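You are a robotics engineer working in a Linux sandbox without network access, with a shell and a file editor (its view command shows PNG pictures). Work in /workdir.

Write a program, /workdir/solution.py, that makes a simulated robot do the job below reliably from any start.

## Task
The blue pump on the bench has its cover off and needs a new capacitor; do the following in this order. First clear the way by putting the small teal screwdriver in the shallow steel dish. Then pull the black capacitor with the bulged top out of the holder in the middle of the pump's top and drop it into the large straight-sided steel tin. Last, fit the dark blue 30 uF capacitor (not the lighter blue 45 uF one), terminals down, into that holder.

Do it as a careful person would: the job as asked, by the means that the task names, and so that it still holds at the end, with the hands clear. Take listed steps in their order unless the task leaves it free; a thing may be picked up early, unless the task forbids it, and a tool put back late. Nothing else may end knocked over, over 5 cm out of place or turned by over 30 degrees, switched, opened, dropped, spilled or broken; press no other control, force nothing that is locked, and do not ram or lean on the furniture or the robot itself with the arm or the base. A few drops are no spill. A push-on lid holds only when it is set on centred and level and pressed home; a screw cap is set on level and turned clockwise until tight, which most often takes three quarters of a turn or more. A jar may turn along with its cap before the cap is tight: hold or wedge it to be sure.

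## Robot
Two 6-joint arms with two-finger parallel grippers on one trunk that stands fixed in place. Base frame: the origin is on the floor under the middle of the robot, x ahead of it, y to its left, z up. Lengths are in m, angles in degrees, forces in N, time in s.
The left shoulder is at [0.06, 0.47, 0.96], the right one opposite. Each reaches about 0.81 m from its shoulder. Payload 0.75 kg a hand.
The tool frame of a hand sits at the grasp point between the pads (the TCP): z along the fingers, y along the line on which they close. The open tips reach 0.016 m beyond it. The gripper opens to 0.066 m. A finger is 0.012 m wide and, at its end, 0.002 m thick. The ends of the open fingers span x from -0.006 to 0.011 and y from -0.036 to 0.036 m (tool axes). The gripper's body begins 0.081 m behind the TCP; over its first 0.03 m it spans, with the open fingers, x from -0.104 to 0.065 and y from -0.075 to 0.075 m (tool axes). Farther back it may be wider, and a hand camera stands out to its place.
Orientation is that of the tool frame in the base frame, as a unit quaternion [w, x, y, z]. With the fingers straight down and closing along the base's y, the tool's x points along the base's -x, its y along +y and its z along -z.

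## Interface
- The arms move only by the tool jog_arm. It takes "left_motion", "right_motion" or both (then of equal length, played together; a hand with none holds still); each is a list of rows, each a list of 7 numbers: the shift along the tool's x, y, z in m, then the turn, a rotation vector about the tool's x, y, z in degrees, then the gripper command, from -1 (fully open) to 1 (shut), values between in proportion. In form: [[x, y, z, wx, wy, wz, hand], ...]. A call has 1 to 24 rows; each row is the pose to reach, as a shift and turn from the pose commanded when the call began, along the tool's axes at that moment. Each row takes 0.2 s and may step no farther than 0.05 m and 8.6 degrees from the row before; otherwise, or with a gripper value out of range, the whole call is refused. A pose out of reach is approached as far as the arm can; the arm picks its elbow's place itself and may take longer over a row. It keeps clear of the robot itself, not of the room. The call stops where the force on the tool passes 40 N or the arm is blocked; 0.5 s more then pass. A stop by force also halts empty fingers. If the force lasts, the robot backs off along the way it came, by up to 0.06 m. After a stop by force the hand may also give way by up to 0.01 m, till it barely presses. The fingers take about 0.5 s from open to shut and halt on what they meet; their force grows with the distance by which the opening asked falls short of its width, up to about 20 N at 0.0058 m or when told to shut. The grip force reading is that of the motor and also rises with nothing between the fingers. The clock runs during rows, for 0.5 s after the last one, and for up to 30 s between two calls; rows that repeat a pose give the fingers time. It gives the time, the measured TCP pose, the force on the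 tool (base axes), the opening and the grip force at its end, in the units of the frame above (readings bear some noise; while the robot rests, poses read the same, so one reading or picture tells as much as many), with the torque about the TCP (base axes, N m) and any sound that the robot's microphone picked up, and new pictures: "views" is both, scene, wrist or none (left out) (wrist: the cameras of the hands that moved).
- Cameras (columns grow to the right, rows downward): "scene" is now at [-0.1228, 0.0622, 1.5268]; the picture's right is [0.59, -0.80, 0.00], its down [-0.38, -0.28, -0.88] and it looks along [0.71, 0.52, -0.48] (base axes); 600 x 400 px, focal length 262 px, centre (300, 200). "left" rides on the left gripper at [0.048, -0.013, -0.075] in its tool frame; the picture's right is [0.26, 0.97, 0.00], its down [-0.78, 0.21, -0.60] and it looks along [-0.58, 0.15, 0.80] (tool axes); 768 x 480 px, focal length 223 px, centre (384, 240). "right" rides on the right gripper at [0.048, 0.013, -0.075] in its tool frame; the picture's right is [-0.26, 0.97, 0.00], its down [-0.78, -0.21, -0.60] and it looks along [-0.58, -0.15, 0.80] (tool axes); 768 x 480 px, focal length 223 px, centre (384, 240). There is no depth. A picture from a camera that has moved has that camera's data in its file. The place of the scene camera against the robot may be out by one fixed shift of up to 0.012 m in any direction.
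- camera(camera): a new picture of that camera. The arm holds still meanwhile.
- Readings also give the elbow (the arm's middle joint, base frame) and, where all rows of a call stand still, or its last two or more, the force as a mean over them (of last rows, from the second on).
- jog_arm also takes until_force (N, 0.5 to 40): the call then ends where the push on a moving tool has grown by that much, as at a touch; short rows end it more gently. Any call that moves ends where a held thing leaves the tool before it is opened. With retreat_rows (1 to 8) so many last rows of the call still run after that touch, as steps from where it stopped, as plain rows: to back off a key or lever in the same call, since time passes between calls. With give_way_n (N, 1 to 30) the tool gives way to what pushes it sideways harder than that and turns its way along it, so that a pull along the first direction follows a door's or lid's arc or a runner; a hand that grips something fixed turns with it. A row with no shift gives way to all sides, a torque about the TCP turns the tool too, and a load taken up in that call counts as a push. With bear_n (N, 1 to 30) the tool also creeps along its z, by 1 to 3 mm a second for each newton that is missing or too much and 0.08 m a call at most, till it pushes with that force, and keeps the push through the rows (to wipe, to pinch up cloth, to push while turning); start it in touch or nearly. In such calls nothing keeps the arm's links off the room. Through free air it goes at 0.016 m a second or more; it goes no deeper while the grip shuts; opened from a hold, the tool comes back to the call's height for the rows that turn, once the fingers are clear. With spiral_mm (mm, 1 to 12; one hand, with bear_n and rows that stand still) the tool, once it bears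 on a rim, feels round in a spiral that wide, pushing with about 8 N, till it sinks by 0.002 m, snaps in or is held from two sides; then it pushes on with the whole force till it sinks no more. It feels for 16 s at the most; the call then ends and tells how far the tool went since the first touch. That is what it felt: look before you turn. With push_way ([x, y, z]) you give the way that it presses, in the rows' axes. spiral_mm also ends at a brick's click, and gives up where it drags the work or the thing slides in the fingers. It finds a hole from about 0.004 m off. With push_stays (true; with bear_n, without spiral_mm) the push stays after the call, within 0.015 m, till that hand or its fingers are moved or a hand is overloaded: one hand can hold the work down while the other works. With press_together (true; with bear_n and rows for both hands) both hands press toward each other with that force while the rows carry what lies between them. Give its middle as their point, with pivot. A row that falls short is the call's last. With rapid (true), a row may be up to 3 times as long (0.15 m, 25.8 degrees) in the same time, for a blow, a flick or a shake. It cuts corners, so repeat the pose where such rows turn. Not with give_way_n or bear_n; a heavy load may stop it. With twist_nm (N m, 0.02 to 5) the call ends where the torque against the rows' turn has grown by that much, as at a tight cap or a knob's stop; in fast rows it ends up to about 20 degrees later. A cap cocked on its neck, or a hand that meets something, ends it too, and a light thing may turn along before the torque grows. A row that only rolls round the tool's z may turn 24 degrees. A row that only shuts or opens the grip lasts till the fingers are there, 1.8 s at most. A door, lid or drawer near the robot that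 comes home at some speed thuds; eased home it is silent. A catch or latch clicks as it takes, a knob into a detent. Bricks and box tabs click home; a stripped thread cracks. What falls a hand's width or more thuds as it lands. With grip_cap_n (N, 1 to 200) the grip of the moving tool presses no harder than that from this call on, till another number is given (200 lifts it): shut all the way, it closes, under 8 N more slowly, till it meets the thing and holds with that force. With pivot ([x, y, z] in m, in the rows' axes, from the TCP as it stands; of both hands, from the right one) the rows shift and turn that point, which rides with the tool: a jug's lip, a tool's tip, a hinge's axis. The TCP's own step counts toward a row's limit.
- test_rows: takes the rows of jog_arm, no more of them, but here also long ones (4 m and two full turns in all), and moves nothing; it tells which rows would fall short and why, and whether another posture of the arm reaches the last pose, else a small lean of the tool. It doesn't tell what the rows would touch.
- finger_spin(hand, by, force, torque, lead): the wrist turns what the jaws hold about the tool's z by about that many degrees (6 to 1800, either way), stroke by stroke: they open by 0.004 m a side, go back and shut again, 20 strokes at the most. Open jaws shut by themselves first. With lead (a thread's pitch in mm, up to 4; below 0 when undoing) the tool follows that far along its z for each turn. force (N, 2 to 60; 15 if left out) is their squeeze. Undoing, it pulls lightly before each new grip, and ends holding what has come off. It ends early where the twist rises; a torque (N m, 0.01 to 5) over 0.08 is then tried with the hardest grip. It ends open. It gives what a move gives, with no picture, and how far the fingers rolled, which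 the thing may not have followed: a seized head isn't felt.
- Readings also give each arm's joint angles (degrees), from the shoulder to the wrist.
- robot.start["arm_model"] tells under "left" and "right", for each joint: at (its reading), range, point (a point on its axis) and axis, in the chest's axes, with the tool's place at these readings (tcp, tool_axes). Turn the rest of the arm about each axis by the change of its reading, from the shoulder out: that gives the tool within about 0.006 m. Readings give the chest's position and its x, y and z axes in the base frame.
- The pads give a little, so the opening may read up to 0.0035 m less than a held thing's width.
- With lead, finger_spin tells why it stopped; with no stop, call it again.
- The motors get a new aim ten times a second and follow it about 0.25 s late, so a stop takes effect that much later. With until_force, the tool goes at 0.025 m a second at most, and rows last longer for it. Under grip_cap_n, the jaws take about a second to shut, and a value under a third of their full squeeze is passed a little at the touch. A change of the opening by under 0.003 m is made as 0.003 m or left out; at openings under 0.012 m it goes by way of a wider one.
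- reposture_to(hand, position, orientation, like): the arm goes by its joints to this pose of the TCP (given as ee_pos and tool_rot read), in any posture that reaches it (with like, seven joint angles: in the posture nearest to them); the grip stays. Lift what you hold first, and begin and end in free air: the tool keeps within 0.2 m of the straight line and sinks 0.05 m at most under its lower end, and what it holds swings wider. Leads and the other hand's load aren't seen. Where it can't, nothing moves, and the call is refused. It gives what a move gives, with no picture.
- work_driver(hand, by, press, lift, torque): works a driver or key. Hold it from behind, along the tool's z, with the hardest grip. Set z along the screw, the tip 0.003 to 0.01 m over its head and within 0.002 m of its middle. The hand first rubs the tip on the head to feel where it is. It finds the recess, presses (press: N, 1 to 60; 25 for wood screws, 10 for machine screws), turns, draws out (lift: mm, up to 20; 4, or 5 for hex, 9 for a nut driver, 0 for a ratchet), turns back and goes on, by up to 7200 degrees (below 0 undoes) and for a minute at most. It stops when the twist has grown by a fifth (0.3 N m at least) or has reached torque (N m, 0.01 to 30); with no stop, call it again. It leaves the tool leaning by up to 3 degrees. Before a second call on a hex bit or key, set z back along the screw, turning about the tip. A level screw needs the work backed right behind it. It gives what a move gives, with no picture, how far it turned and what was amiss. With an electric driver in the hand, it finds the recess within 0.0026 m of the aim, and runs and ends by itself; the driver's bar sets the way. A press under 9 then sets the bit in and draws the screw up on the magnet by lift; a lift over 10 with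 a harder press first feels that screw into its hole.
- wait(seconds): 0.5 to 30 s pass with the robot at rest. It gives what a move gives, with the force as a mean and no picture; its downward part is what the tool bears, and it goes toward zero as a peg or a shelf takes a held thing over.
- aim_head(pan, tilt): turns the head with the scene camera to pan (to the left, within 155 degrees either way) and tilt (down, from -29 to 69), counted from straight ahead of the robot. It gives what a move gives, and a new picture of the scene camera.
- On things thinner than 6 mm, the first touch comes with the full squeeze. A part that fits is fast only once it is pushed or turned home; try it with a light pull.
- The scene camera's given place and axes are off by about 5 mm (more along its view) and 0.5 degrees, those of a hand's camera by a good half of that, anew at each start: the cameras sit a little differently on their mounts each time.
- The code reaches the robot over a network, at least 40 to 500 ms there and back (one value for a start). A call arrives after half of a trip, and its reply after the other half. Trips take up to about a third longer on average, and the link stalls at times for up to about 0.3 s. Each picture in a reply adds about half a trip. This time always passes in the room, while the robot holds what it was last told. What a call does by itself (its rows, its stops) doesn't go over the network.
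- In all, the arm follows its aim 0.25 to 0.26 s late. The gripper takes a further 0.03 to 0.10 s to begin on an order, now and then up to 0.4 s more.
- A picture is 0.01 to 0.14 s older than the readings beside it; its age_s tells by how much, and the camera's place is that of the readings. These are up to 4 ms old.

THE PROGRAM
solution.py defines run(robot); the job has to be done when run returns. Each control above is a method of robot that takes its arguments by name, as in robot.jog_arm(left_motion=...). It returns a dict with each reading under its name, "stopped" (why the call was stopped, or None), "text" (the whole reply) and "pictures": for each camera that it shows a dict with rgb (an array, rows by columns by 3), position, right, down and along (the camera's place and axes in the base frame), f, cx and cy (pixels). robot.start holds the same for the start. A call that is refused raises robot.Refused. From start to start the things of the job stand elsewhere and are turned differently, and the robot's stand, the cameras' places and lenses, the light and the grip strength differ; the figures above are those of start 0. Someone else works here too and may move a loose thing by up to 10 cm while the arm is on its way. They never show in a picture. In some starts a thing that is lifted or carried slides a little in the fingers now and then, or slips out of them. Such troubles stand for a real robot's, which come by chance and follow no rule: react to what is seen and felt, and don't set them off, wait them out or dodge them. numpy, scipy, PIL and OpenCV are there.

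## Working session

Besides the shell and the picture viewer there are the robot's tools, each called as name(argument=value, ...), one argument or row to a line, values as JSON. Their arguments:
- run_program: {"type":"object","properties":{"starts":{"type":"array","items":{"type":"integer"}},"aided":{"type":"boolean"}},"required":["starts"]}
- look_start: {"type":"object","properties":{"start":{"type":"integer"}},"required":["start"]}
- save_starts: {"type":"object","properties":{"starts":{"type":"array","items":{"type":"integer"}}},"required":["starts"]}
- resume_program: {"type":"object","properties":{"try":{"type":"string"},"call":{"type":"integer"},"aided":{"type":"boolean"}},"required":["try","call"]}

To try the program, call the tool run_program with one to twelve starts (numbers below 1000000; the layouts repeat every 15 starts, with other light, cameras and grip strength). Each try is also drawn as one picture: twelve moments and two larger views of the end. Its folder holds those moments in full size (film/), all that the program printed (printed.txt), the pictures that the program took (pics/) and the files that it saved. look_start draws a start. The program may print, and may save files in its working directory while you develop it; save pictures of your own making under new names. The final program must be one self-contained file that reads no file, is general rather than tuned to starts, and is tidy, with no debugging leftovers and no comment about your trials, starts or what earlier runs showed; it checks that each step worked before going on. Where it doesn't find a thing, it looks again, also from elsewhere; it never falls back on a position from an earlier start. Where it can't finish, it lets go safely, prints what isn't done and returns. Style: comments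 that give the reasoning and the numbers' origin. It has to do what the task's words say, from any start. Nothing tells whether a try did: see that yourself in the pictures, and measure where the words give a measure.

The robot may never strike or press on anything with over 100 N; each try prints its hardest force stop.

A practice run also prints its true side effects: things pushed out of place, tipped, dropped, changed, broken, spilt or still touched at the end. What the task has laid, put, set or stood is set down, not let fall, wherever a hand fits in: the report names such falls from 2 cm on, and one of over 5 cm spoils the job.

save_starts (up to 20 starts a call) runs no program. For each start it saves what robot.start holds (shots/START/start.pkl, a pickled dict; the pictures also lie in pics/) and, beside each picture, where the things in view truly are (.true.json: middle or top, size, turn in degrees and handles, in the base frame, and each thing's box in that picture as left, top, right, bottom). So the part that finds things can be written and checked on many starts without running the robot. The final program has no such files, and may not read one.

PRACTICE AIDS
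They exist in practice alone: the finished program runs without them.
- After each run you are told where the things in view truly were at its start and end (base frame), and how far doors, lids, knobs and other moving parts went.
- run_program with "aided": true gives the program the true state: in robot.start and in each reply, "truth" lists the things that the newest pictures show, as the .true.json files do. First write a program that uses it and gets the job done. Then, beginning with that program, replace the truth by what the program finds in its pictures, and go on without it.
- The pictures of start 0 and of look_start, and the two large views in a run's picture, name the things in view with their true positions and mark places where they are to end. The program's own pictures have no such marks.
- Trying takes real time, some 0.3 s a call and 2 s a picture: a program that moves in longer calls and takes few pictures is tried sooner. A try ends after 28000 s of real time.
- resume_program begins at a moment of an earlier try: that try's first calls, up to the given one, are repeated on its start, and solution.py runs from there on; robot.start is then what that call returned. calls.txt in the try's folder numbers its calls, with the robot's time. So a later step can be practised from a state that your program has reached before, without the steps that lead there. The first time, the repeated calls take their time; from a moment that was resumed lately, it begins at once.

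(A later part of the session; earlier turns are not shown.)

```bash
cd /workdir && cat parts/50_find.py parts/60_moves.py
```

```text
# ---------------------------------------------------------------- finding round things

@dataclass(frozen=True)
class Ring:
    """A circle on a thing, `rise` above its top face, and what marks it in a picture."""
    radius: float
    rise: float
    image: str
    contrast: float
    line: bool = False


# Contrasts are about half of what these edges show in a dim, hazy picture.
DECK_RINGS = (Ring(DECK_R, 0.0, "red", 0.04), Ring(FLANGE_R, 0.0, "blue", 0.04),
              Ring(RING_R, 0.001, "light", 0.2, line=True))
DISH_RINGS = (Ring(DISH_R - 0.002, 0.0, "light", 0.06, line=True), Ring(DISH_R - 0.0015, 0.0, "blue", 0.015),
              Ring(DISH_FLOOR_R, -0.036, "light", 0.1))
TIN_RINGS = (Ring(TIN_R - 0.001, 0.0, "light", 0.1, line=True),)
# From afar the tin's thin rim is faint, and the dark wall inside it has to help.
FAR_TIN_RINGS = (Ring(TIN_R - 0.001, 0.0, "light", 0.05, line=True), Ring(TIN_R - 0.005, 0.0, "dark", 0.2))


def level_grid(around, half, cell):
    t = np.arange(-half, half + cell / 2, cell)
    return around + np.stack([*np.meshgrid(t, t, indexing="ij"), np.zeros((len(t), len(t)))], -1)


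def ring_votes(view, ring, grid, cell, margin):
    """For each inner cell of a level grid: the share of the ring round it that is marked in
    the picture, and the share that is in sight."""
    flat = view.sample(getattr(view, ring.image), grid + ring.rise * UP) / ring.contrast
    seen = view.shows(grid + ring.rise * UP)
    count = len(grid) - 2 * margin
    votes, sight = np.zeros((2, count, count))

    def shifted(image, way, extra):
        i, j = np.rint(way[:2] * (ring.radius / cell + extra)).astype(int) + margin
        return image[i:i + count, j:j + count]

    ways = level(np.arange(48) * 2 * np.pi / 48)
    for way in ways:
        inner, on, outer = (shifted(flat, way, extra) for extra in (-2, 0, 2))
        signal = on - np.maximum(inner, outer) if ring.line else inner - outer
        votes += np.clip(signal, -0.5, 1) * shifted(seen, way, 0)
        sight += shifted(seen, way, 0)
    return votes / len(ways), sight / len(ways)


def find_rings(view, rings, around, half, lifts=(0.0,), allowed=None):
    """The best place for an upright round thing within `half` of `around`, at any of the given
    changes of height. Its fit is the vote, less for a thing that is partly hidden."""
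    cell = max(np.linalg.norm(around - view.eye) / view.f, 0.0015)
    margin = int(max(ring.radius for ring in rings) / cell) + 4
    grid = level_grid(around, half + margin * cell, cell)
    inner = grid[margin:-margin, margin:-margin]
    free = True if allowed is None else allowed(inner)
    best = Pose(around, UP, 0.0)
    for lift in lifts:
        votes, sight = np.mean([ring_votes(view, ring, grid + lift * UP, cell, margin) for ring in rings], 0)
        score = votes / np.sqrt(np.maximum(sight, 0.3)) * free
        peak = np.unravel_index(score.argmax(), score.shape)
        if score[peak] > best.fit:
            best = Pose(inner[peak] + lift * UP, UP, score[peak])
    return best


def snap_rings(view, rings, pose, sway):
    def edges(at, axis):
        return [Edge(*circle(at + ring.rise * axis, axis, ring.radius), at + ring.rise * axis,
                     getattr(view, ring.image), ring.contrast, ring.line) for ring in rings]
    return snap(view, pose, edges, (6, 3, 2), sway)


def find_pump(view, allowed):
    """The pump from afar: where a column of its size is steel blue, and the air round it is not."""
    r, g, b = view.rgb.transpose(2, 0, 1)
    steel = (view.blue > np.median(view.blue) + 0.08) & (b - g < 0.62 * (b - r)) & (b - r < 0.55 * b)
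    steel = cv2.blur(steel.astype(np.float32), (3, 3))
    grid = level_grid(np.zeros(3), 1.3, 0.01)
    side = unit(np.cross(grid - view.eye, UP))

    def share(offsets, heights):
        return np.mean([view.sample(steel, grid + x * side + z * UP) for x in offsets for z in heights], 0)

    body = np.linspace(BENCH, DECK - 0.05, 10)
    score = (share(np.linspace(-0.06, 0.06, 5), body) - 0.6 * share((-0.11, 0.11), body)
             - 0.4 * share((-0.04, 0, 0.04), (BENCH - 0.13, BENCH - 0.1, DECK, DECK + 0.03)))
    peak = np.unravel_index((score * allowed(grid)).argmax(), score.shape)
    return Pose(at_height(grid[peak], DECK), UP, score[peak])


def pump_yaw(view, deck):
    """The way that the pump is turned, by the red lead on its deck; None if that is hidden."""
    r, g, b = view.rgb.transpose(2, 0, 1)
    points = deck + 0.004 * UP + level(np.arange(360) * DEG) * np.linspace(0.031, 0.043, 5)[:, None, None]
    redness, seen = view.sample((r - g) / (r + g + b + 30), points), view.shows(points)
    if seen.mean() < 0.5:
        return None
    lead = uniform_filter1d(((redness - np.median(redness[seen])) * seen).mean(0), 5, mode="wrap")
    return lead.argmax() * DEG - LEAD_AT if lead.max() > 0.035 else None


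def bare(view, spot):
    """Whether the bench round a spot has the warm tone of the wood near by, as far as it shows."""
    points = level_grid(spot, 0.15, 0.005).reshape(-1, 3)
    points = points[view.shows(points)]
    tone = view.sample(view.red, points)
    odd = np.abs(tone - np.percentile(tone, 65))[apart(points, spot) < 0.045] > 0.06
    return odd.sum() <= 0.2 * len(odd)


# ---------------------------------------------------------------- finding the loose things

def navy(view):
    """(blue - green) / (blue - red) is about 0.8 on the 30 uF sleeve and 0.5 on the 45 uF one."""
    r, g, b = view.rgb.transpose(2, 0, 1)
    return (b - g > 0.66 * (b - r)) & (b - g > 0.22 * b + 6)


def teal(view):
    """The same ratio is 0.2 to 0.35 on the screwdriver's handle, and 0.5 on the pump's paint."""
    r, g, b = view.rgb.transpose(2, 0, 1)
    return (b - g < 0.42 * (b - r)) & (view.teal > 0.055) & (b > 0.9 * g)


def black(view):
    """Darker than the bench, and without a tone: shadows on wood, and the tin's inside, are warm."""
    return (view.light < np.percentile(view.light[view.clear > 0], 65) - 0.35) & (np.abs(view.red + 0.015) < 0.035)


@dataclass(eq=False)
class Vessel:
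    """`at` is the middle of its rim; `doubts` are places where a close look did not find it."""
    name: str
    rings: tuple
    far_rings: tuple
    radius: float
    top: float
    floor: float
    at: np.ndarray = None
    doubts: list = field(default_factory=list)


@dataclass(eq=False)
class Thing:
    """A loose thing. Its coloured part is a cylinder; its pose is that cylinder's middle, with
    the axis toward a capacitor's top or the screwdriver's blade."""
    name: str
    radius: float
    half: float
    colour: callable
    image: str
    contrast: float
    pitch: float
    vessel: Vessel = None
    blade: float = 0.0
    pose: Pose = None
    doubts: list = field(default_factory=list)

    @property
    def opening(self):
        """Some 10 mm to spare on each side."""
        return 2 * self.radius + (0.018 if self.blade else 0.021)

    def spheres(self, at, axis):
        end = (self.half - self.radius) * axis
        body = beads(at - end, at + end, self.radius, 5)
        if not self.blade:
            return body
        return np.vstack([body, beads(at + end, at + (self.half + self.blade) * axis, 0.0025, 8)[2:]])

    def height(self, axis):
        """How far its middle is above its lowest point."""
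        rise = axis[..., 2]
        return np.maximum(self.half * np.abs(rise) + self.radius * np.sqrt(np.maximum(1 - rise ** 2, 0)),
                          -(self.half + self.blade) * rise)

    def resting(self, spot, axis):
        """Its pose when it rests on the level of `spot`, with its middle right above that."""
        return Pose(spot + self.height(axis) * UP, axis)


def outline(view, thing, at, axis):
    """Points and tangents on the silhouette of a thing's cylinder."""
    sight = view.eye - at
    near, beside = across(axis, sight)
    limit = thing.radius / max(sight @ near, thing.radius)
    points, tangents = [], []
    for end in (-1, 1):
        ring, along = circle(at + end * thing.half * axis, axis, thing.radius, 60)
        front = (ring - at) @ near > limit * thing.radius
        keep = front != (end * (sight @ axis) > thing.half)
        side = thing.radius * (limit * near + end * np.sqrt(1 - limit ** 2) * beside)
        line = at + side + np.linspace(-0.9, 0.9, 14 * (limit < 1))[:, None] * thing.half * axis
        points += [ring[keep], line]
        tangents += [along[keep], np.tile(axis, (len(line), 1))]
    return np.vstack(points), np.vstack(tangents)


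def filled(view, pixels):
    """The convex hull of pixels, as a mask."""
    hull = cv2.convexHull(np.clip(pixels - 0.5, -2000, 2000).astype(np.float32))
    return cv2.fillConvexPoly(np.zeros_like(view.clear), np.rint(hull * 16).astype(np.int32), 1, shift=4)


def overlap(view, thing, pose, mask):
    """Intersection over union of a mask and a thing's silhouette, where they are in sight."""
    shape = filled(view, view.project(outline(view, thing, pose.at, pose.axis)[0]))
    return (shape & mask & view.clear).sum() / max(((shape | mask) & view.clear).sum(), 0.6 * shape.sum(), 1)


def patches(view, thing, around):
    """Masks of the patches of a thing's colour that are large enough to be it, with print and
    glare filled in."""
    scale = view.f / np.linalg.norm(around - view.eye)
    gap = int(0.12 * thing.radius * scale) * 2 + 1
    mask = cv2.morphologyEx(thing.colour(view) & view.clear, cv2.MORPH_CLOSE, np.ones((gap, gap), np.uint8))
    count, labels, stats, _ = cv2.connectedComponentsWithStats(mask)
    least = max(0.2 * (thing.radius * scale) ** 2 * np.pi, 5)
    return [filled(view, view.pixels[labels == k]) for k in range(1, count) if stats[k, 4] >= least]


def find_thing(view, thing, around, half):
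    """Poses, best first, in which the thing would look like a patch within `half` of `around`
    if it stood or lay on that level. Which end of a lying thing is which is left open."""
    lying = list(level(np.arange(36) * np.pi / 36))
    found = []
    for mask in patches(view, thing, around):
        middle = view.pixels[mask > 0].mean(0)
        if apart(view.on_level(middle, around[2] + thing.radius), around) > half:
            continue
        for axes in [lying] + [[UP]] * (not thing.blade):
            poses = [thing.resting(around, axis) for axis in axes]
            for pose in poses:
                pose.at = view.on_level(middle, pose.at[2])
                # The near end looms larger, so the silhouette's middle is not the thing's.
                shape = filled(view, view.project(outline(view, thing, pose.at, pose.axis)[0]))
                pose.at = view.on_level(2 * middle - view.pixels[shape > 0].mean(0), pose.at[2])
                pose.fit = overlap(view, thing, pose, mask)
            found.append(max(poses, key=lambda pose: pose.fit))
    return sorted(found, key=lambda pose: -pose.fit)


def snap_thing(view, thing, guesses, sway, floor=0.0):
    """The best fit of a capacitor's outline from any of the guesses. Below `floor` it is hidden."""
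    def edges(at, axis):
        points, tangents = outline(view, thing, at, axis)
        shown = points[:, 2] > floor
        return [Edge(points[shown], tangents[shown], at, getattr(view, thing.image), thing.contrast)]
    return max((snap(view, pose, edges, (10, 6, 3, 2), sway) for pose in guesses), key=lambda pose: pose.fit)


def blade_way(view, pose):
    """The axis of a lying screwdriver, turned to the blade: on that side the handle has its waist,
    and so about 40 % less of its colour."""
    along, beside = np.linspace(0.008, 0.02, 9)[:, None, None], np.linspace(-0.008, 0.008, 17)[:, None]

    def colour(way):
        return np.maximum(view.sample(view.teal, pose.at + along * way + beside * np.cross(UP, way)), 0).sum()
    return min(pose.axis, -pose.axis, key=colour)


# ---------------------------------------------------------------- choosing how to hold

YAWS = np.arange(-180, 180, 6) * DEG
TILTS = (-20, -10, 0, 10, 20)
# A hand stops to look at these distances from where it is going.
FAR, NEAR = 0.10, 0.045


@dataclass(eq=False)
class Grip:
    """How a thing sits in a hand: its middle and its axis in tool axes."""
    arm: Arm
    at: np.ndarray
    axis: np.ndarray

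    def __post_init__(self):
        # The hand's pitch, and the small roll, at which the thing is upright.
        self.pitch = np.arctan2(-self.axis[2], self.axis[0])
        self.roll = tilt_to(unit(self.axis * [1, 0, 1]), self.axis)


def grips_for(thing, arm):
    """The ways to take a thing. A capacitor is held 71 mm above its foot, which keeps the fingers
    over the pump's studs, and far enough out for the camera to see that foot. The thin handle is
    held by the very tips, as they meet what it lies on."""
    pitches = np.arange(-180, 180, 4) * DEG
    axes = np.c_[np.cos(pitches), 0 * pitches, -np.sin(pitches)]
    if thing.blade:
        return [Grip(arm, np.array([0.001, 0, 0.012]), axis) for axis in axes]
    return [Grip(arm, [0.002, 0, 0.003] - (0.071 - thing.half) * axis, axis) for axis in axes]


@dataclass(eq=False)
class Site:
    """A place where a thing is taken or put. Each row of `ways` is a yaw of the hand, a lean of
    the thing from upright, a height to let go from and a cost; `lift` is how far the thing has
    to rise straight up to come free. Beyond the `steepest` pitch the camera would not see the
    work. The goal of a step is `final`, and takes the screwdriver by its whole length."""
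    spot: np.ndarray
    ways: np.ndarray
    lift: float = 0.03
    steepest: float = 110 * DEG
    final: bool = False

    def tcp(self, thing, grip, R):
        axis = R @ grip.axis
        at = self.spot + thing.height(axis)[..., None] * UP
        return at - R @ grip.at - self.final * thing.blade / 2 * axis * [1, 1, 0]


def upright(leans=(0,), drops=(0.0,)):
    return np.array([(yaw, lean * DEG, drop, abs(np.sin(lean * DEG)) + 20 * drop)
                     for yaw in YAWS for lean in leans for drop in drops])


def lying(headings, twists=(0,), tilts=(0,)):
    """The fingers may close up to `twists` off square, and the thing be `tilts` off level."""
    return np.array([(heading + (twist + 90 - 90 * way) * DEG, (90 * way + tilt) * DEG, 0,
                      (twist / 30) ** 2 + (tilt / 20) ** 2)
                     for heading in headings for way in (1, -1) for twist in twists for tilt in tilts])


@dataclass
class Move:
    cost: float
    grip: Grip = None
    site: Site = None
    R: np.ndarray = None
    drop: float = 0.0


def stand_off(R, distance):
    """From a hand's goal to where it waits: back along the fingers, and somewhat higher."""
    return distance * (0.35 * UP - R[..., 2])


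def best_move(thing, grip, site, room, shape, near=None):
    """The cheapest way for a hand with this grip to be at a site: far from the joints' limits
    and from all posts, at a good pitch, and if `near` is given, close to that posture.
    The hand does not lean far beyond the site, where the bench is not known to be free."""
    arm, best = grip.arm, Move(np.inf)
    yaw, lean, drop, cost = site.ways.T
    pitch = (grip.pitch + lean) % (2 * np.pi)
    fingers = level(yaw) * np.cos(pitch)[:, None]
    beyond = np.maximum(-fingers @ level(bearing(site.spot - arm.shoulder)), 0)
    possible = (pitch > 14 * DEG) & (pitch < site.steepest) & (beyond < 0.5)
    possible &= apart(site.spot - arm.wrist * fingers, arm.shoulder) < 0.64
    if not possible.any():
        return best
    yaw, pitch, drop, cost = yaw[possible], pitch[possible], drop[possible], (cost + 6 * beyond)[possible]
    R = aim(yaw, pitch) @ grip.roll
    p = site.tcp(thing, grip, R)
    low, high = p + drop[:, None] * UP, p + site.lift * UP
    q = arm.postures(np.array([low, high, low + stand_off(R, FAR), high + stand_off(R, NEAR)]), R)
    cost = cost + arm.strain(q).max(0) + 0.1 * q[0, :, 3] ** 2 + np.minimum(3 * (pitch - thing.pitch) ** 2, 1.2)
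    if near is not None:
        cost += 0.4 * np.linalg.norm((q[0] - near) * SWEEP, axis=1)
    cost[~(np.abs(q - q[0]).max((0, 2)) < 80 * DEG)] = np.inf
    for k in np.argsort(cost)[:60]:
        if cost[k] >= best.cost:
            break
        gaps = np.array([room.clearance(arm, posture, shape) for posture in q[:, k]])
        total = cost[k] + 2 * np.maximum(1 - gaps / [0.016, 0.02, 0.035, 0.025], 0).max() ** 2
        if gaps.min() > 0.002 and total < best.cost:
            best = Move(total, grip, site, R[k], drop[k])
    return best
```

```bash
cd /workdir && sed -n 1,300p parts/70_job.py
```

```text
# ---------------------------------------------------------------- knowing what is where

# Before a hand has learnt how it is off, things may seem this much too high or too low to it.
LIFTS = np.arange(-0.03, 0.031, 0.0075)


class Scene:
    """All that is known of the bench, and how pictures keep it up to date. What has no known
    place, or has lost it, is None."""

    def __init__(self, robot):
        self.robot = robot
        self.arms = [Arm(robot, "left"), Arm(robot, "right")]
        self.dish = Vessel("dish", DISH_RINGS, DISH_RINGS, DISH_R, DISH_TOP, DISH_FLOOR)
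        self.tin = Vessel("tin", TIN_RINGS, FAR_TIN_RINGS, TIN_R, TIN_TOP, TIN_FLOOR)
        self.driver = Thing("screwdriver", 0.0068, 0.0245, teal, "teal", 0.06, 55 * DEG, self.dish, blade=0.040)
        self.old = Thing("bulged capacitor", 0.020, 0.0405, black, "dark", 0.2, 35 * DEG, self.tin)
        self.new = Thing("30 uF capacitor", 0.020, 0.0425, navy, "navy", 0.08, 26 * DEG)
        self.vessels, self.things = (self.dish, self.tin), (self.driver, self.old, self.new)
        self.deck = self.yaw = None
        self.held = self.grip = None

    def note(self, *a):
        pass

    def room(self, without=None):
        posts, sites = pump_posts(self.deck, self.yaw or 0.0), [self.deck]
        posts += [post(arm.shoulder, 0.08, 1.0) for arm in self.arms]
        for vessel in self.vessels:
            if vessel.at is not None:
                posts += [post(vessel.at, vessel.radius, vessel.top, hollow=True),
                          post(vessel.at, vessel.radius, vessel.floor - 0.004)]
                sites.append(vessel.at)
        for thing in self.things:
            if thing.pose:
                sites.append(thing.pose.at)
                if thing not in (self.held, without):
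                    posts += [post(s, s[3], s[2] + s[3] + 0.009 * (thing is self.old))
                              for s in thing.spheres(thing.pose.at, thing.pose.axis)]
        return Room(posts, np.array(sites), level(self.yaw or 0.0))

    def shape(self, arm):
        if self.held and self.grip.arm is arm:
            return np.vstack([arm.hand(arm.width), self.held.spheres(self.grip.at, self.grip.axis)])
        return arm.hand(max(arm.width, arm.opening))

    def vessel_under(self, at):
        return next((v for v in self.vessels if v.at is not None and apart(at, v.at) < v.radius - 0.01), None)

    def level_under(self, at):
        vessel = self.vessel_under(at)
        return vessel.floor if vessel else DECK if apart(at, self.deck) < FLANGE_R + 0.015 else BENCH

    def on_pump(self, thing):
        return thing is not self.held and thing.pose is not None and thing.pose.at[2] > PIPE_TOP

    def in_holder(self, thing):
        return self.on_pump(thing) and thing.pose.axis[2] > 0.9 and apart(thing.pose.at, self.deck) < 0.008

    def is_home(self, thing):
        if thing.vessel:
            return self.vessel_under(thing.pose.at) is thing.vessel
        return self.in_holder(thing) and thing.pose.at[2] - thing.half < DECK - HOLDER_DEPTH + 0.005

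    def reachable(self, at):
        """Within an arm's reach, and in front of the robot's own table."""
        return (np.minimum(*(apart(at, arm.shoulder) for arm in self.arms)) < 0.82) & (at[..., 0] > 0.23)

    def plausible(self, item, at):
        """A place is ruled out once two close looks have found nothing there."""
        return self.reachable(at) & (sum(apart(at, doubt) < 0.05 for doubt in item.doubts) < 2)

    # -- pictures

    def head_view(self, pan, tilt):
        reply = self.robot.aim_head(pan=float(np.clip(pan / DEG, -150, 150)), tilt=float(min(tilt / DEG, 68)))
        blockers = []
        for arm in self.arms:
            elbow, wrist = arm.frames(arm.q)[:2]
            blockers += [arm.body(arm.q, self.shape(arm))[0] + [0, 0, 0, 0.012], beads(elbow, wrist, 0.05, 8),
                         beads(arm.shoulder, elbow, 0.045, 8), beads(elbow, elbow, 0.08, 1),
                         beads(arm.shoulder, arm.shoulder - 0.1 * UP, 0.1, 2)]
        return View(reply["pictures"]["scene"], np.vstack(blockers))

    def hand_view(self, arm):
        """A picture of a hand's camera. A load is measured in it, and then left out of it."""
        fingers = arm.fingers(arm.width, 9) + [0, 0, 0, 0.003]
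        picture = self.robot.camera(camera=arm.side)["pictures"][arm.side]
        view = View(picture, placed(fingers, arm.p, arm.R), arm)
        if self.held and self.grip.arm is arm:
            self.see_load(view)
        return view

    def learn(self, view, pose, height, upright=False):
        """A thing at a known height, the more so an upright one, tells how the hand is off.
        Returns its place as seen with that correction."""
        arm = view.arm
        rotation = tilt_to(UP, pose.axis) if upright else np.eye(3)
        at = arm.p + rotation @ (pose.at - arm.p)
        arm.skew = arm.read_R.T @ rotation @ arm.R
        arm.rise = arm.rise + (height - at[2]) * UP
        view.ride(arm.p, arm.R)
        return at_height(at, height)

    def load(self):
        arm = self.grip.arm
        return Pose(arm.p + arm.R @ self.grip.at, arm.R @ self.grip.axis)

    def see_load(self, view):
        """A capacitor may have slid down or swung in the fingers; it stays square to them."""
        thing, arm, pose = self.held, view.arm, self.load()
        if arm.width < thing.radius:
            raise Trouble(f"the {thing.name} has slipped out")
        if not thing.blade:
            square = arm.R @ unit(self.grip.axis * [1, 0, 1])
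            guesses = [Pose(pose.at - slide * UP, square) for slide in (0, 0.012, 0.025)]
            seen = snap_thing(view, thing, guesses, 2 * DEG, DECK - 0.001 if apart(pose.at, self.deck) < 0.01 else 0)
            self.note("load", seen.fit, (seen.at - arm.p) @ arm.R, seen.axis @ arm.R)
            if seen.fit > 0.45:
                pose, self.grip = seen, Grip(arm, (seen.at - arm.p) @ arm.R, seen.axis @ arm.R)
        view.hide(thing.spheres(pose.at, pose.axis) + [0, 0, 0, 0.003])

    def see_deck(self, view, half=0.04):
        rough, clear = find_rings(view, DECK_RINGS, self.deck, half, LIFTS), view.clear
        if self.in_holder(self.old) or self.in_holder(self.new):
            view.hide(beads(rough.at + 0.01 * UP, rough.at + 0.027 * UP, 0.022, 3))
        deck = snap_rings(view, DECK_RINGS, rough, 2 * DEG)
        view.clear = clear
        self.note("deck", rough.fit, deck.fit, deck.at, deck.axis)
        if rough.fit < 0.2 or deck.fit < 0.4:
            raise Trouble("the pump's top is not seen")
        shift = self.learn(view, deck, DECK, upright=True) - self.deck
        for thing in filter(self.on_pump, self.things):
            thing.pose = Pose(thing.pose.at + shift, thing.pose.axis)
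        self.deck = self.deck + shift

    def vote_vessel(self, view, vessel, rings, around, half, lifts):
        others = [v.at for v in self.vessels if v is not vessel and v.at is not None] + [self.deck]
        return find_rings(view, rings, at_height(around, vessel.top), half, lifts,
                          lambda at: self.plausible(vessel, at) & np.all([apart(at, o) > 0.11 for o in others], 0))

    def see_vessel(self, view, vessel):
        """It may have been moved by 0.1 m."""
        rough = self.vote_vessel(view, vessel, vessel.rings, vessel.at, 0.13, LIFTS)
        fine = snap_rings(view, vessel.rings, rough, 0.5 * DEG)
        self.note(vessel.name, rough.fit, fine.fit, fine.at)
        if rough.fit < 0.2 or fine.fit < 0.45:
            vessel.doubts.append(vessel.at)
            vessel.at = None
            raise Trouble(f"the {vessel.name} is not where it was")
        vessel.at = self.learn(view, fine, vessel.top)

    def spot_in_holder(self, view, thing):
        guesses = [thing.resting(self.deck - depth * UP, UP) for depth in (HOLDER_DEPTH, 0.025, 0.005)]
        pose = snap_thing(view, thing, guesses, 2 * DEG, DECK + 0.003)
        self.note("holder", thing.name, pose.fit, pose.at - self.deck, pose.axis)
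        depth = DECK + thing.half - pose.at[2]
        if pose.fit > 0.45 and apart(pose.at, self.deck) < 0.008 and 0 < depth < HOLDER_DEPTH + 0.008:
            return Pose(self.deck + (thing.half - min(depth, HOLDER_DEPTH)) * UP, UP)
        return None

    def spot_in_vessel(self, view, thing):
        """There it may lean any way and be half hidden, so it is only asked that a seventh of its
        side's worth of its colour shows in the vessel's mouth."""
        vessel = thing.vessel
        floor = at_height(vessel.at, vessel.floor)
        mouth = filled(view, view.project(circle(vessel.at, UP, vessel.radius - 0.008)[0]))
        side = 4 * thing.radius * thing.half * (view.f / np.linalg.norm(floor + thing.radius * UP - view.eye)) ** 2
        share = (thing.colour(view) & mouth & view.clear).sum() / side
        self.note("in vessel", thing.name, share)
        return thing.resting(floor, level(self.yaw) if thing.blade else UP) if share > 1 / 7 else None

    def spot_resting(self, view, thing, around, half, levels):
        """The best pose of a thing that stands or lies near `around` on one of the levels."""
        poses = [pose for z in levels for pose in find_thing(view, thing, at_height(around, z), half)
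                 if self.level_under(pose.at) == z and self.plausible(thing, pose.at)]
        poses = sorted(poses, key=lambda pose: 0.4 * apart(pose.at, around) - pose.fit)[:3]
        self.note(thing.name, poses)
        if not view.arm:
            # From as far as the head, standing and lying look alike.
            return next((pose for pose in poses if pose.axis[2] > 0.7 and pose.fit > 0.4), None)
        if not thing.blade:
            poses = [snap_thing(view, thing, [pose], 2 * DEG) for pose in poses]
            self.note(thing.name, poses)
        pose = max(poses, key=lambda pose: pose.fit, default=None)
        if pose is None or pose.fit < (0.6 if thing.blade else 0.5):
            return None
        if thing.blade:
            return Pose(pose.at, blade_way(view, pose))
        if pose.axis[2] > 0.7:
            return Pose(self.learn(view, pose, self.level_under(pose.at) + thing.half, upright=True), UP)
        return Pose(self.learn(view, pose, self.level_under(pose.at) + thing.radius), unit(pose.axis * [1, 1, 0]))

    def spot(self, view, thing, around, half, with_pump):
        """Where a hand's picture shows a thing; None if it does not."""
        pose = None
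        if with_pump and not thing.blade:
            pose = self.spot_in_holder(view, thing)
        if not pose and thing.vessel and thing.vessel.at is not None and apart(around, thing.vessel.at) < half:
            pose = self.spot_in_vessel(view, thing)
        levels = [DISH_FLOOR, TIN_FLOOR, BENCH] + ([DECK] if with_pump else [])
        return pose or self.spot_resting(view, thing, around, half, levels)

    def see_thing(self, arm, thing, half):
        """A close look at a thing, and at what it is on or in."""
        view, with_pump = self.hand_view(arm), self.on_pump(thing)
        if with_pump:
            self.see_deck(view)
        elif self.vessel_under(thing.pose.at):
            self.see_vessel(view, self.vessel_under(thing.pose.at))
        pose = self.spot(view, thing, thing.pose.at, half, with_pump)
        if pose is None:
            self.doubt(thing)
            raise Trouble(f"the {thing.name} is not where it was")
        thing.pose = pose

    def doubt(self, thing):
        thing.doubts.append(thing.pose.at)
        thing.pose = None


# ---------------------------------------------------------------- the job

# Putting a thing down to take it anew costs as much as two joints at their limits.
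RELAY = 2.5


class Job(Scene):
    def __init__(self, robot):
        super().__init__(robot)
        self.taken = []
        # After each trouble the choice among good ways gets more varied, so as not to repeat it.
        self.variety, self.random = 0.0, np.random.default_rng(0)

    # -- getting about

    def travel(self, arm, p, R):
        q = arm.solve(p, R)
        if q is None:
            raise Trouble("a pose is out of reach")
        for other in self.arms:
            if other is not arm:
                self.park(other)
        self.go(arm, q)

    def go(self, arm, goal):
        """The arm halts at each corner of its way, or it would cut them."""
        self.arm = arm
        for q in route(arm, goal, self.room(), self.shape(arm)):
            arm.follow([q])

    def park(self, arm):
        if not arm.at_rest():
            self.go(arm, arm.rest())

    # -- searching

    def lookouts(self):
        """Pictures of the bench: the head's, then those of hands held high over the pump and
        to both sides of it."""
        for arm in self.arms:
            self.park(arm)
        way = self.deck - 0.25 * UP - self.robot.start["pictures"]["scene"]["position"]
        yield self.head_view(bearing(way), np.arctan2(-way[2], np.hypot(*way[:2])))
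        aside = np.cross(unit(way * [1, 1, 0]), UP)
        for shift, turn_by in ((0, 0.25), (0, -0.25), (0.2, 0), (0, 0.6), (0.4, 0), (-0.15, 0)):
            target = self.deck + shift * aside - 0.1 * (shift != 0) * np.cross(UP, aside)
            arm = min(self.arms, key=lambda arm: apart(arm.shoulder, target))
            for pitch in np.arange(42, 15, -4) * DEG:
                R = aim(bearing(target - arm.shoulder) + turn_by, pitch)
                q = arm.solve(target - 0.10 * R[:, 2] + 0.08 * UP, R)
                if q is not None and arm.strain(q) < 0.6:
                    arm.opening = FULL_OPENING if arm.opening else 0.0
                    self.travel(arm, *arm.pose(q))
                    yield self.hand_view(arm)
                    break

    def seek_pump(self):
        """From afar, with the head turned this way and that until it shows well. An arm may hide
        it; they start above all things, and the way to their rest only leads higher."""
        for arm in self.arms:
            if not arm.at_rest():
                arm.follow([arm.rest()])
        found = []
        for pan in (self.robot.start["head pan, tilt"][0], 0, 50, -50, 100, -100):
            found.append(find_pump(self.head_view(pan * DEG, 35 * DEG), self.reachable))
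            self.note("pump", found[-1])
            if found[-1].fit > 0.55:
                break
        self.deck = max(found, key=lambda pose: pose.fit).at
        self.old.pose = self.old.resting(self.deck - HOLDER_DEPTH * UP, UP)

    def missing(self):
        return (["pump"] * (self.yaw is None) + [v.name for v in self.vessels if v.at is None]
                + [thing.name for thing in self.things if thing.pose is None])

    def survey(self):
```

```bash
cd /workdir && sed -n 301,600p parts/70_job.py; cat dev/tail.py; cat dev/fits.py; cat dev/replay.py
```

```text
        """Find all that has no known place. Small and black things are left to the hands' cameras."""
        if self.deck is None:
            self.seek_pump()
        for view in self.lookouts():
            with_pump = False
            if view.arm:
                with suppress(Trouble):
                    self.see_deck(view, 0.12)
                    with_pump = True
            if with_pump and self.yaw is None:
                self.yaw = pump_yaw(view, self.deck)
            for vessel in self.vessels:
                if vessel.at is None:
                    pose = self.vote_vessel(view, vessel, vessel.far_rings, self.deck, 0.6, (-0.01, 0, 0.01))
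                    self.note("survey", vessel.name, pose)
                    vessel.at = at_height(pose.at, vessel.top) if pose.fit > 0.38 else None
            for thing in self.things:
                if thing.pose is None and view.arm:
                    thing.pose = self.spot(view, thing, self.deck, 0.55, with_pump)
                elif thing.pose is None and thing is self.new:
                    thing.pose = self.spot_resting(view, thing, self.deck, 0.55, [BENCH])
            if not self.missing():
                return
        raise Trouble("not found: " + ", ".join(self.missing()))

    # -- planning

    def varied(self, site):
        site.ways[:, 3] += self.variety * self.random.random(len(site.ways))
        return site

    def site_of(self, thing, pose):
        """Where a thing is taken from."""
        spot, vessel = pose.at - thing.height(pose.axis) * UP, self.vessel_under(pose.at)
        if pose.axis[2] > 0.7:
            ways = upright()
        else:
            ways = lying([bearing(pose.axis)], np.arange(-40, 41, 5) if thing.blade else (0,))
        rim = vessel.top + 0.025 if vessel else DECK + 0.012 if spot[2] > 1.0 else 0
        return self.varied(Site(spot, ways, max(rim - spot[2], 0.03)))

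    def goal_of(self, thing):
        if thing is self.new:
            site = Site(self.deck - HOLDER_DEPTH * UP, upright(), HOLDER_DEPTH + 0.015, 50 * DEG, True)
        else:
            leans = (0, -15, 15, -45, 45, -90, 90, -135, 135, 180)
            ways = lying(YAWS, tilts=TILTS) if thing.blade else upright(leans, (0.015, 0.03, 0.05, 0.10))
            vessel = thing.vessel
            site = Site(at_height(vessel.at, vessel.floor), ways, vessel.top + 0.025 - vessel.floor, final=True)
        return self.varied(site)

    def rests(self, thing):
        """Free places on the bench, each as a site to put a thing and one to take it again. They
        lie between the pump's middle and the vessels' front, where there is sure to be bench."""
        room, back = self.room(), level(self.yaw)
        room.floor = 0.0
        known = [v.at for v in self.vessels if v.at is not None] or [self.deck - 0.1 * back]
        front = np.mean(known, 0) @ back - 0.04
        for at in level_grid(at_height((self.deck + known[0]) / 2, BENCH), 0.2, 0.04).reshape(-1, 3):
            if (front < at @ back < self.deck @ back and room.gap(np.r_[at + 0.02 * UP, 0.06][None]) > 0
                    and all(apart(at, other) > 0.06 for other in self.taken)):
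                for axis in level(np.arange(4) * 90 * DEG) if thing.blade else [UP]:
                    ways = lying([bearing(axis)], tilts=TILTS) if thing.blade else upright()
                    yield Site(at, ways), self.site_of(thing, thing.resting(at, axis))

    def plan(self, thing, aside=False):
        """The next grasp and where it is to lead: the goal if one grip serves both places, else
        a free spot on the bench from which one does. With `aside`, any free spot will do."""
        free, full, known = self.room(without=thing), self.room(), {}
        # The very tips are left out: they are meant to touch.
        hands = {arm: arm.hand(thing.opening) for arm in self.arms}
        hands = {arm: shape[shape[:, 2] < 0] for arm, shape in hands.items()}

        def move(grip, site, taking):
            if (grip, site, taking) not in known:
                near = grip.arm.q if self.held or site is source else None
                shape = hands[grip.arm]
                if not taking:
                    shape = np.vstack([shape, thing.spheres(grip.at, grip.axis)[5:] * [1, 1, 1, 0]])
                known[grip, site, taking] = best_move(thing, grip, site, full if site is source else free, shape, near)
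            return known[grip, site, taking]

        def leg(grips, start, end):
            best = np.inf, None, None
            for grip in grips:
                take = Move(0.0, grip) if start is None else move(grip, start, True)
                if take.cost < best[0]:
                    put = move(grip, end, False)
                    best = min(best, (take.cost + put.cost, take, put), key=lambda option: option[0])
            return best

        grips = [grip for arm in self.arms for grip in grips_for(thing, arm)]
        source, first = (None, [self.grip]) if self.held else (self.site_of(thing, thing.pose), grips)
        goal = None if aside else self.goal_of(thing)
        cost, take, put = (np.inf, None, None) if aside else leg(first, source, goal)
        for rest, again in self.rests(thing) if cost > RELAY else ():
            there = leg(first, source, rest)
            if there[0] + RELAY < cost:
                onward = there[0] + RELAY + (0 if aside else leg(grips, again, goal)[0])
                if onward < cost:
                    cost, take, put = onward, there[1], there[2]
        if np.isinf(cost):
            if not self.held:
                self.doubt(thing)
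            raise Trouble(f"no way is found to move the {thing.name}")
        self.note("plan", cost, take.cost, put.cost, take.grip.arm.side, take.grip.pitch / DEG, put.site.final, put.site.spot, put.drop, bearing(put.R[:, 2]) / DEG)
        return take, put

    # -- taking

    def fetch(self, thing):
        """Look from afar, plan anew, and look twice more on the way in; then grip and lift."""
        looked = None
        for _ in range(4):
            take = self.plan(thing)[0]
            arm, grip, R = take.grip.arm, take.grip, take.R
            if arm is looked:
                break
            arm.opening = thing.opening
            self.travel(arm, thing.pose.at - R @ grip.at + stand_off(R, FAR), R)
            self.see_thing(arm, thing, 0.14)
            looked = arm
        self.travel(arm, thing.pose.at - R @ grip.at + stand_off(R, NEAR), R)
        for distance in (NEAR, 0.012):
            before = thing.pose
            arm.settle(before.at - R @ grip.at + stand_off(R, distance), R, 0.003)
            self.see_thing(arm, thing, 0.14)
            if apart(thing.pose.at, before.at) > 0.02 or thing.pose.axis @ before.axis < 0.9:
                raise Trouble(f"the {thing.name} has moved")
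        p = thing.pose.at - R @ grip.at
        arm.settle(p + 0.004 * UP, R, 0.002)
        arm.slide(p, R)
        arm.grip(0.0)
        # The pads give by up to 3.5 mm.
        if abs(arm.width + 0.0015 - 2 * thing.radius) > 0.004:
            raise Trouble(f"the fingers have missed the {thing.name}")
        self.held, self.grip = thing, Grip(arm, (thing.pose.at - arm.p) @ arm.R, grip.axis)
        self.lift(thing, take.site)

    def lift(self, thing, site):
        """A capacitor that has slid down hangs by its very rim; it is set back to be taken anew."""
        arm, planned, start = self.arm, self.grip, self.arm.p
        arm.settle(start + 0.03 * UP, arm.R, 0.005)
        self.hand_view(arm)
        slid = (arm.R @ (planned.at - self.grip.at))[2]
        self.note("slid", slid * 1000)
        if slid > 0.01:
            arm.press(2, 2)
            self.let_go(thing)
            raise Trouble(f"the {thing.name} has slid in the fingers")
        arm.settle(start + (site.lift + slid) * UP, arm.R, 0.005)

    # -- putting

    def over(self, put, height):
        """The TCP that holds the load so high over its site, by what is known now."""
        site = self.goal_of(self.held) if put.site.final else put.site
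        return site.tcp(self.held, self.grip, put.R) + height * UP

    def see_site(self, site):
        view = self.hand_view(self.arm)
        if site.final and self.held.vessel:
            self.see_vessel(view, self.held.vessel)
        elif site.final:
            self.see_deck(view)
        elif not bare(view, site.spot):
            self.taken.append(site.spot)
            raise Trouble("the spot on the bench is not free")

    def carry(self, thing, aside=False):
        """Take the load to where the plan says, looking twice on the way in, and leave it there."""
        arm, put = self.grip.arm, self.plan(thing, aside)[1]
        self.travel(arm, self.over(put, put.site.lift) + stand_off(put.R, NEAR), put.R)
        self.see_site(put.site)
        if put.site.final:
            put = self.plan(thing)[1]
        before = self.over(put, put.site.lift)
        self.travel(arm, before, put.R)
        self.see_site(put.site)
        if apart(self.over(put, 0), before) > 0.025:
            raise Trouble(f"the place for the {thing.name} has moved")
        if put.site.final and thing is self.new:
            self.insert(thing, bearing(put.R[:, 2]))
        else:
            arm.settle(self.over(put, put.site.lift), put.R, 0.004)
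            arm.settle(self.over(put, put.drop or 0.012), put.R, 0.003)
            if not put.drop:
                arm.press(2.4, 2)
        thing.pose = self.load()
        self.let_go(thing)
        arm.opening = FULL_OPENING
        arm.slide(arm.p + stand_off(arm.R, FAR - NEAR))
        self.see_thing(arm, thing, 0.14)

    def let_go(self, thing):
        """The fingers open only a little, as the holder or a vessel's wall may be near."""
        self.arm.grip(thing.opening - 0.008)
        self.held = self.grip = None
        self.arm.settle(self.arm.p + stand_off(self.arm.R, NEAR), self.arm.R, 0.008)

    def see_foot(self):
        """The load's foot against the holder's mouth, both taken from one picture."""
        self.see_deck(self.hand_view(self.arm))
        pose = self.load()
        foot = pose.at - self.held.half * pose.axis - self.deck
        self.note("foot", foot * 1000, pose.axis / DEG)
        return foot

    def thread(self, aim_at):
        """Lower the foot into the holder by sight. That leaves under 2 mm all round, so the foot
        only passes the rim once it is within 0.8 mm. False if the rim stops it."""
        stalls, foot = 0, self.see_foot()
        for _ in range(16):
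            if foot[2] < -0.010:
                return True
            entering = foot[2] < 0.001 or apart(foot, aim_at) < 0.0008
            height = foot[2] - 0.007 if entering else max(foot[2] - 0.004, 0.004)
            self.arm.nudge(self.grip.at - self.held.half * self.grip.axis, self.grip.axis,
                           self.deck + at_height(aim_at, height))
            before, foot = foot, self.see_foot()
            stalls += entering and before[2] - foot[2] < 0.002
            if stalls == 2:
                break
        return False

    def insert(self, thing, yaw):
        """Should the rim stop the foot, the pictures are a little off: it is aimed 1.5 mm to each side in turn."""
        arm = self.arm
        for aim_at in [np.zeros(3), *0.0015 * level(yaw + np.array([0, 180, 90, 270]) * DEG)]:
            for height in (0.016, 0.009):
                R = aim(yaw, self.grip.pitch) @ self.grip.roll
                arm.settle(self.deck + (thing.half + height) * UP - R @ self.grip.at, R, 0.002)
                self.see_foot()
            if self.thread(aim_at):
                # The holder is a loose sleeve, so a light push takes it to the bottom.
                for force in (3, 7):
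                    arm.press(3.6, force)
                    if self.see_foot()[2] < 0.004 - HOLDER_DEPTH:
                        break
                return
            arm.slide(arm.p + 0.018 * UP)
        raise Trouble("the capacitor does not go into the holder")

    # -- the steps

    def recover(self, thing):
        """After a trouble: see whether the load is still there, and draw back into free air."""
        arm = self.arm
        if self.held and self.grip.arm.width < thing.radius:
            if apart(self.grip.arm.p, thing.pose.at) > 0.06:
                thing.pose = None
            self.held = self.grip = None
        with suppress(Trouble):
            if not self.held and not arm.opening:
                arm.grip(thing.opening)
            if arm.p[2] < DECK + 0.09:
                arm.slide(arm.p + (0.05 * UP if self.held else stand_off(arm.R, NEAR)))

    def deliver(self, thing):
        """One step of the job. It only counts as done once the thing is seen in its place."""
        self.variety, thing.doubts = 0.0, []
        for _ in range(12):
            try:
                if self.missing():
                    self.survey()
                if not self.held and self.is_home(thing):
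                    return True
                if not self.held:
                    self.fetch(thing)
                self.carry(thing)
            except Trouble as trouble:
                print(f"Trying again, as {trouble}.")
                self.note("trouble", trouble)
                self.recover(thing)
                self.variety = min(self.variety + 0.15, 0.6)
        return False

    def finish(self):
        """Set down what is still held, and take both hands away from the work."""
        if self.held:
            with suppress(Trouble):
                self.carry(self.held, aside=True)
        for arm in self.arms:
            with suppress(Trouble):
                self.park(arm)


def run(robot):
    job = Job(robot)
    steps = [(job.driver, "put the screwdriver in the dish"), (job.old, "drop the bulged capacitor into the tin"),
             (job.new, "fit the 30 uF capacitor")]
    while steps and job.deliver(steps[0][0]):
        steps.pop(0)
    job.finish()
    print("Not done: " + "; ".join(text for _, text in steps) + "." if steps else "All three steps are done.")


import sys, time
sys.path.insert(0,'/workdir')
from dev.rec import Rec, fmt
_run=run
def run(robot):
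    robot=Rec(robot); f=open('trace.txt','w')
    def note(self,*a): print(len(robot.log)-1,*map(fmt,a),file=f,flush=True)
    Scene.note=note
    try: _run(robot)
    except Exception as e:
        import traceback; traceback.print_exc(file=f); print('CRASH',repr(e),[x.name for x in traceback.extract_tb(e.__traceback__)][2:])
    finally: robot.save(); print('cpu %.0f'%time.process_time(),file=f,flush=True)
"""Replays a run and draws every ring fit made at the given calls."""
from dev.replay import *
def fits(run,calls,crop=(180,60,600,480),cols=4,scale=1.,extra=None):
    ims=[]; real=sol_lib.snap; state={}
    def spy(view,pose,edges_of,*a):
        o=real(view,pose,edges_of,*a); i=state['r'].i
        if i in calls:
            if not ims or state.get('i')!=i:
                a=np.clip(view.rgb,0,255).astype(np.uint8); cv2.putText(a,str(i),(crop[0]+4,crop[1]+18),0,.6,(0,255,0),2); ims.append(a); state['i']=i
            for e in edges_of(o.at,o.axis): draw(view,e.points[view.shows(e.points)],(0,255,0),ims[-1])
            if extra: draw(view,extra,(255,0,0),ims[-1])
        return o
    sol_lib.snap=spy; init=Replay.__init__
    def ini(s,*a): init(s,*a); state['r']=s
    Replay.__init__=ini
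    try: job,r=replay(run,max(calls),quiet=True)
    finally: sol_lib.snap=real; Replay.__init__=init
    mont(ims,'/workdir/pics/m.png',cols=cols,crop=crop,scale=scale); return job
"""Replays a recorded try against the current parts (calls must come in the same order)."""
import pickle,sys
from dev.lib import *
import sol_lib
from dev.rec import fmt
class End(BaseException): pass
class Replay:
    class Refused(Exception): pass
    def __init__(s,run,upto=None):
        s.log=pickle.load(open(run+'/r_log.pkl','rb')); s.start=s.log[0][2]; s.i=0; s.upto=upto or len(s.log)-1
    def __getattr__(s,n):
        def g(**kw):
            if n=='test_rows': return {}
            if s.i>=s.upto: raise End('end of log at %s'%n)
            s.i+=1
            if s.log[s.i][0]!=n: raise End('call %d: %s, recorded %s'%(s.i,n,s.log[s.i][0]))
            return s.log[s.i][2]
        return g
def replay(run,upto=None,quiet=False):
    r=Replay(run,upto); jobs=[]
    np.set_printoptions(precision=4,suppress=True,linewidth=220)
    init=Job.__init__
    def ini(self,*a): init(self,*a); jobs.append(self)
    Job.__init__=ini
    Scene.note=lambda self,*a: quiet or print(r.i,*map(fmt,a))
    try: sol_lib.run(r)
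    except (End,Trouble) as e: print('ended',repr(e))
    Job.__init__=init
    return jobs[0],r
def readings(run,side,first=0,last=10**6):
    np.set_printoptions(precision=4,suppress=True,linewidth=220)
    log=pickle.load(open(run+'/r_log.pkl','rb'))
    for i,(n,kw,o) in enumerate(log):
        if first<=i<=last and side+'_motion' in kw:
            rows=kw[side+'_motion']
            print(i,'%.1f'%o['t'],len(rows),np.round(np.array(rows[-1][:3])*1000,1),np.round(rows[-1][3:],1),'p',np.round(o[side+'_ee_pos'],4),'F',o[side+'_wrist_force'],'w',o[side+'_gripper_width'],o['stopped'] or '',{k:v for k,v in kw.items() if 'motion' not in k and k!='push_way'} or '')
def pics(run,calls,**kw):
    """Montage of the pictures returned by these calls (negative: counted among the pictures from the end)."""
    log=pickle.load(open(run+'/r_log.pkl','rb')); has=[i for i,l in enumerate(log) if l[2].get('pictures')]; ims=[]
    for c in calls:
        c=has[c] if c<0 else c
        a=np.array(list(log[c][2]['pictures'].values())[0]['rgb']).copy()
        x,y=(kw.get('crop') or (0,0))[:2]
        cv2.putText(a,str(c),(x+4,y+18),0,.6,(0,255,0),2); ims.append(a)
    mont(ims,'/workdir/pics/m.png',**kw)
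def views(run,calls=None):
    log=pickle.load(open(run+'/r_log.pkl','rb')); arms={s:Arm(Fake(log[0][2]),s) for s in ('left','right')}; has=[i for i,l in enumerate(log) if l[0]=='camera' and l[1]['camera']!='scene']
    calls=has if calls is None else [has[c] if c<0 else c for c in calls]
    for i,(n,kw,o) in enumerate(log):
        if 'left_ee_pos' in o: [a.read(o) for a in arms.values()]
        if i in calls and i in has:
            arm=arms[kw['camera']]; v=View(o['pictures'][arm.side],placed(arm.fingers(arm.width,9)+[0,0,0,.003],arm.p,arm.R),arm); v.arm=arm; v.i=i
            yield v
```

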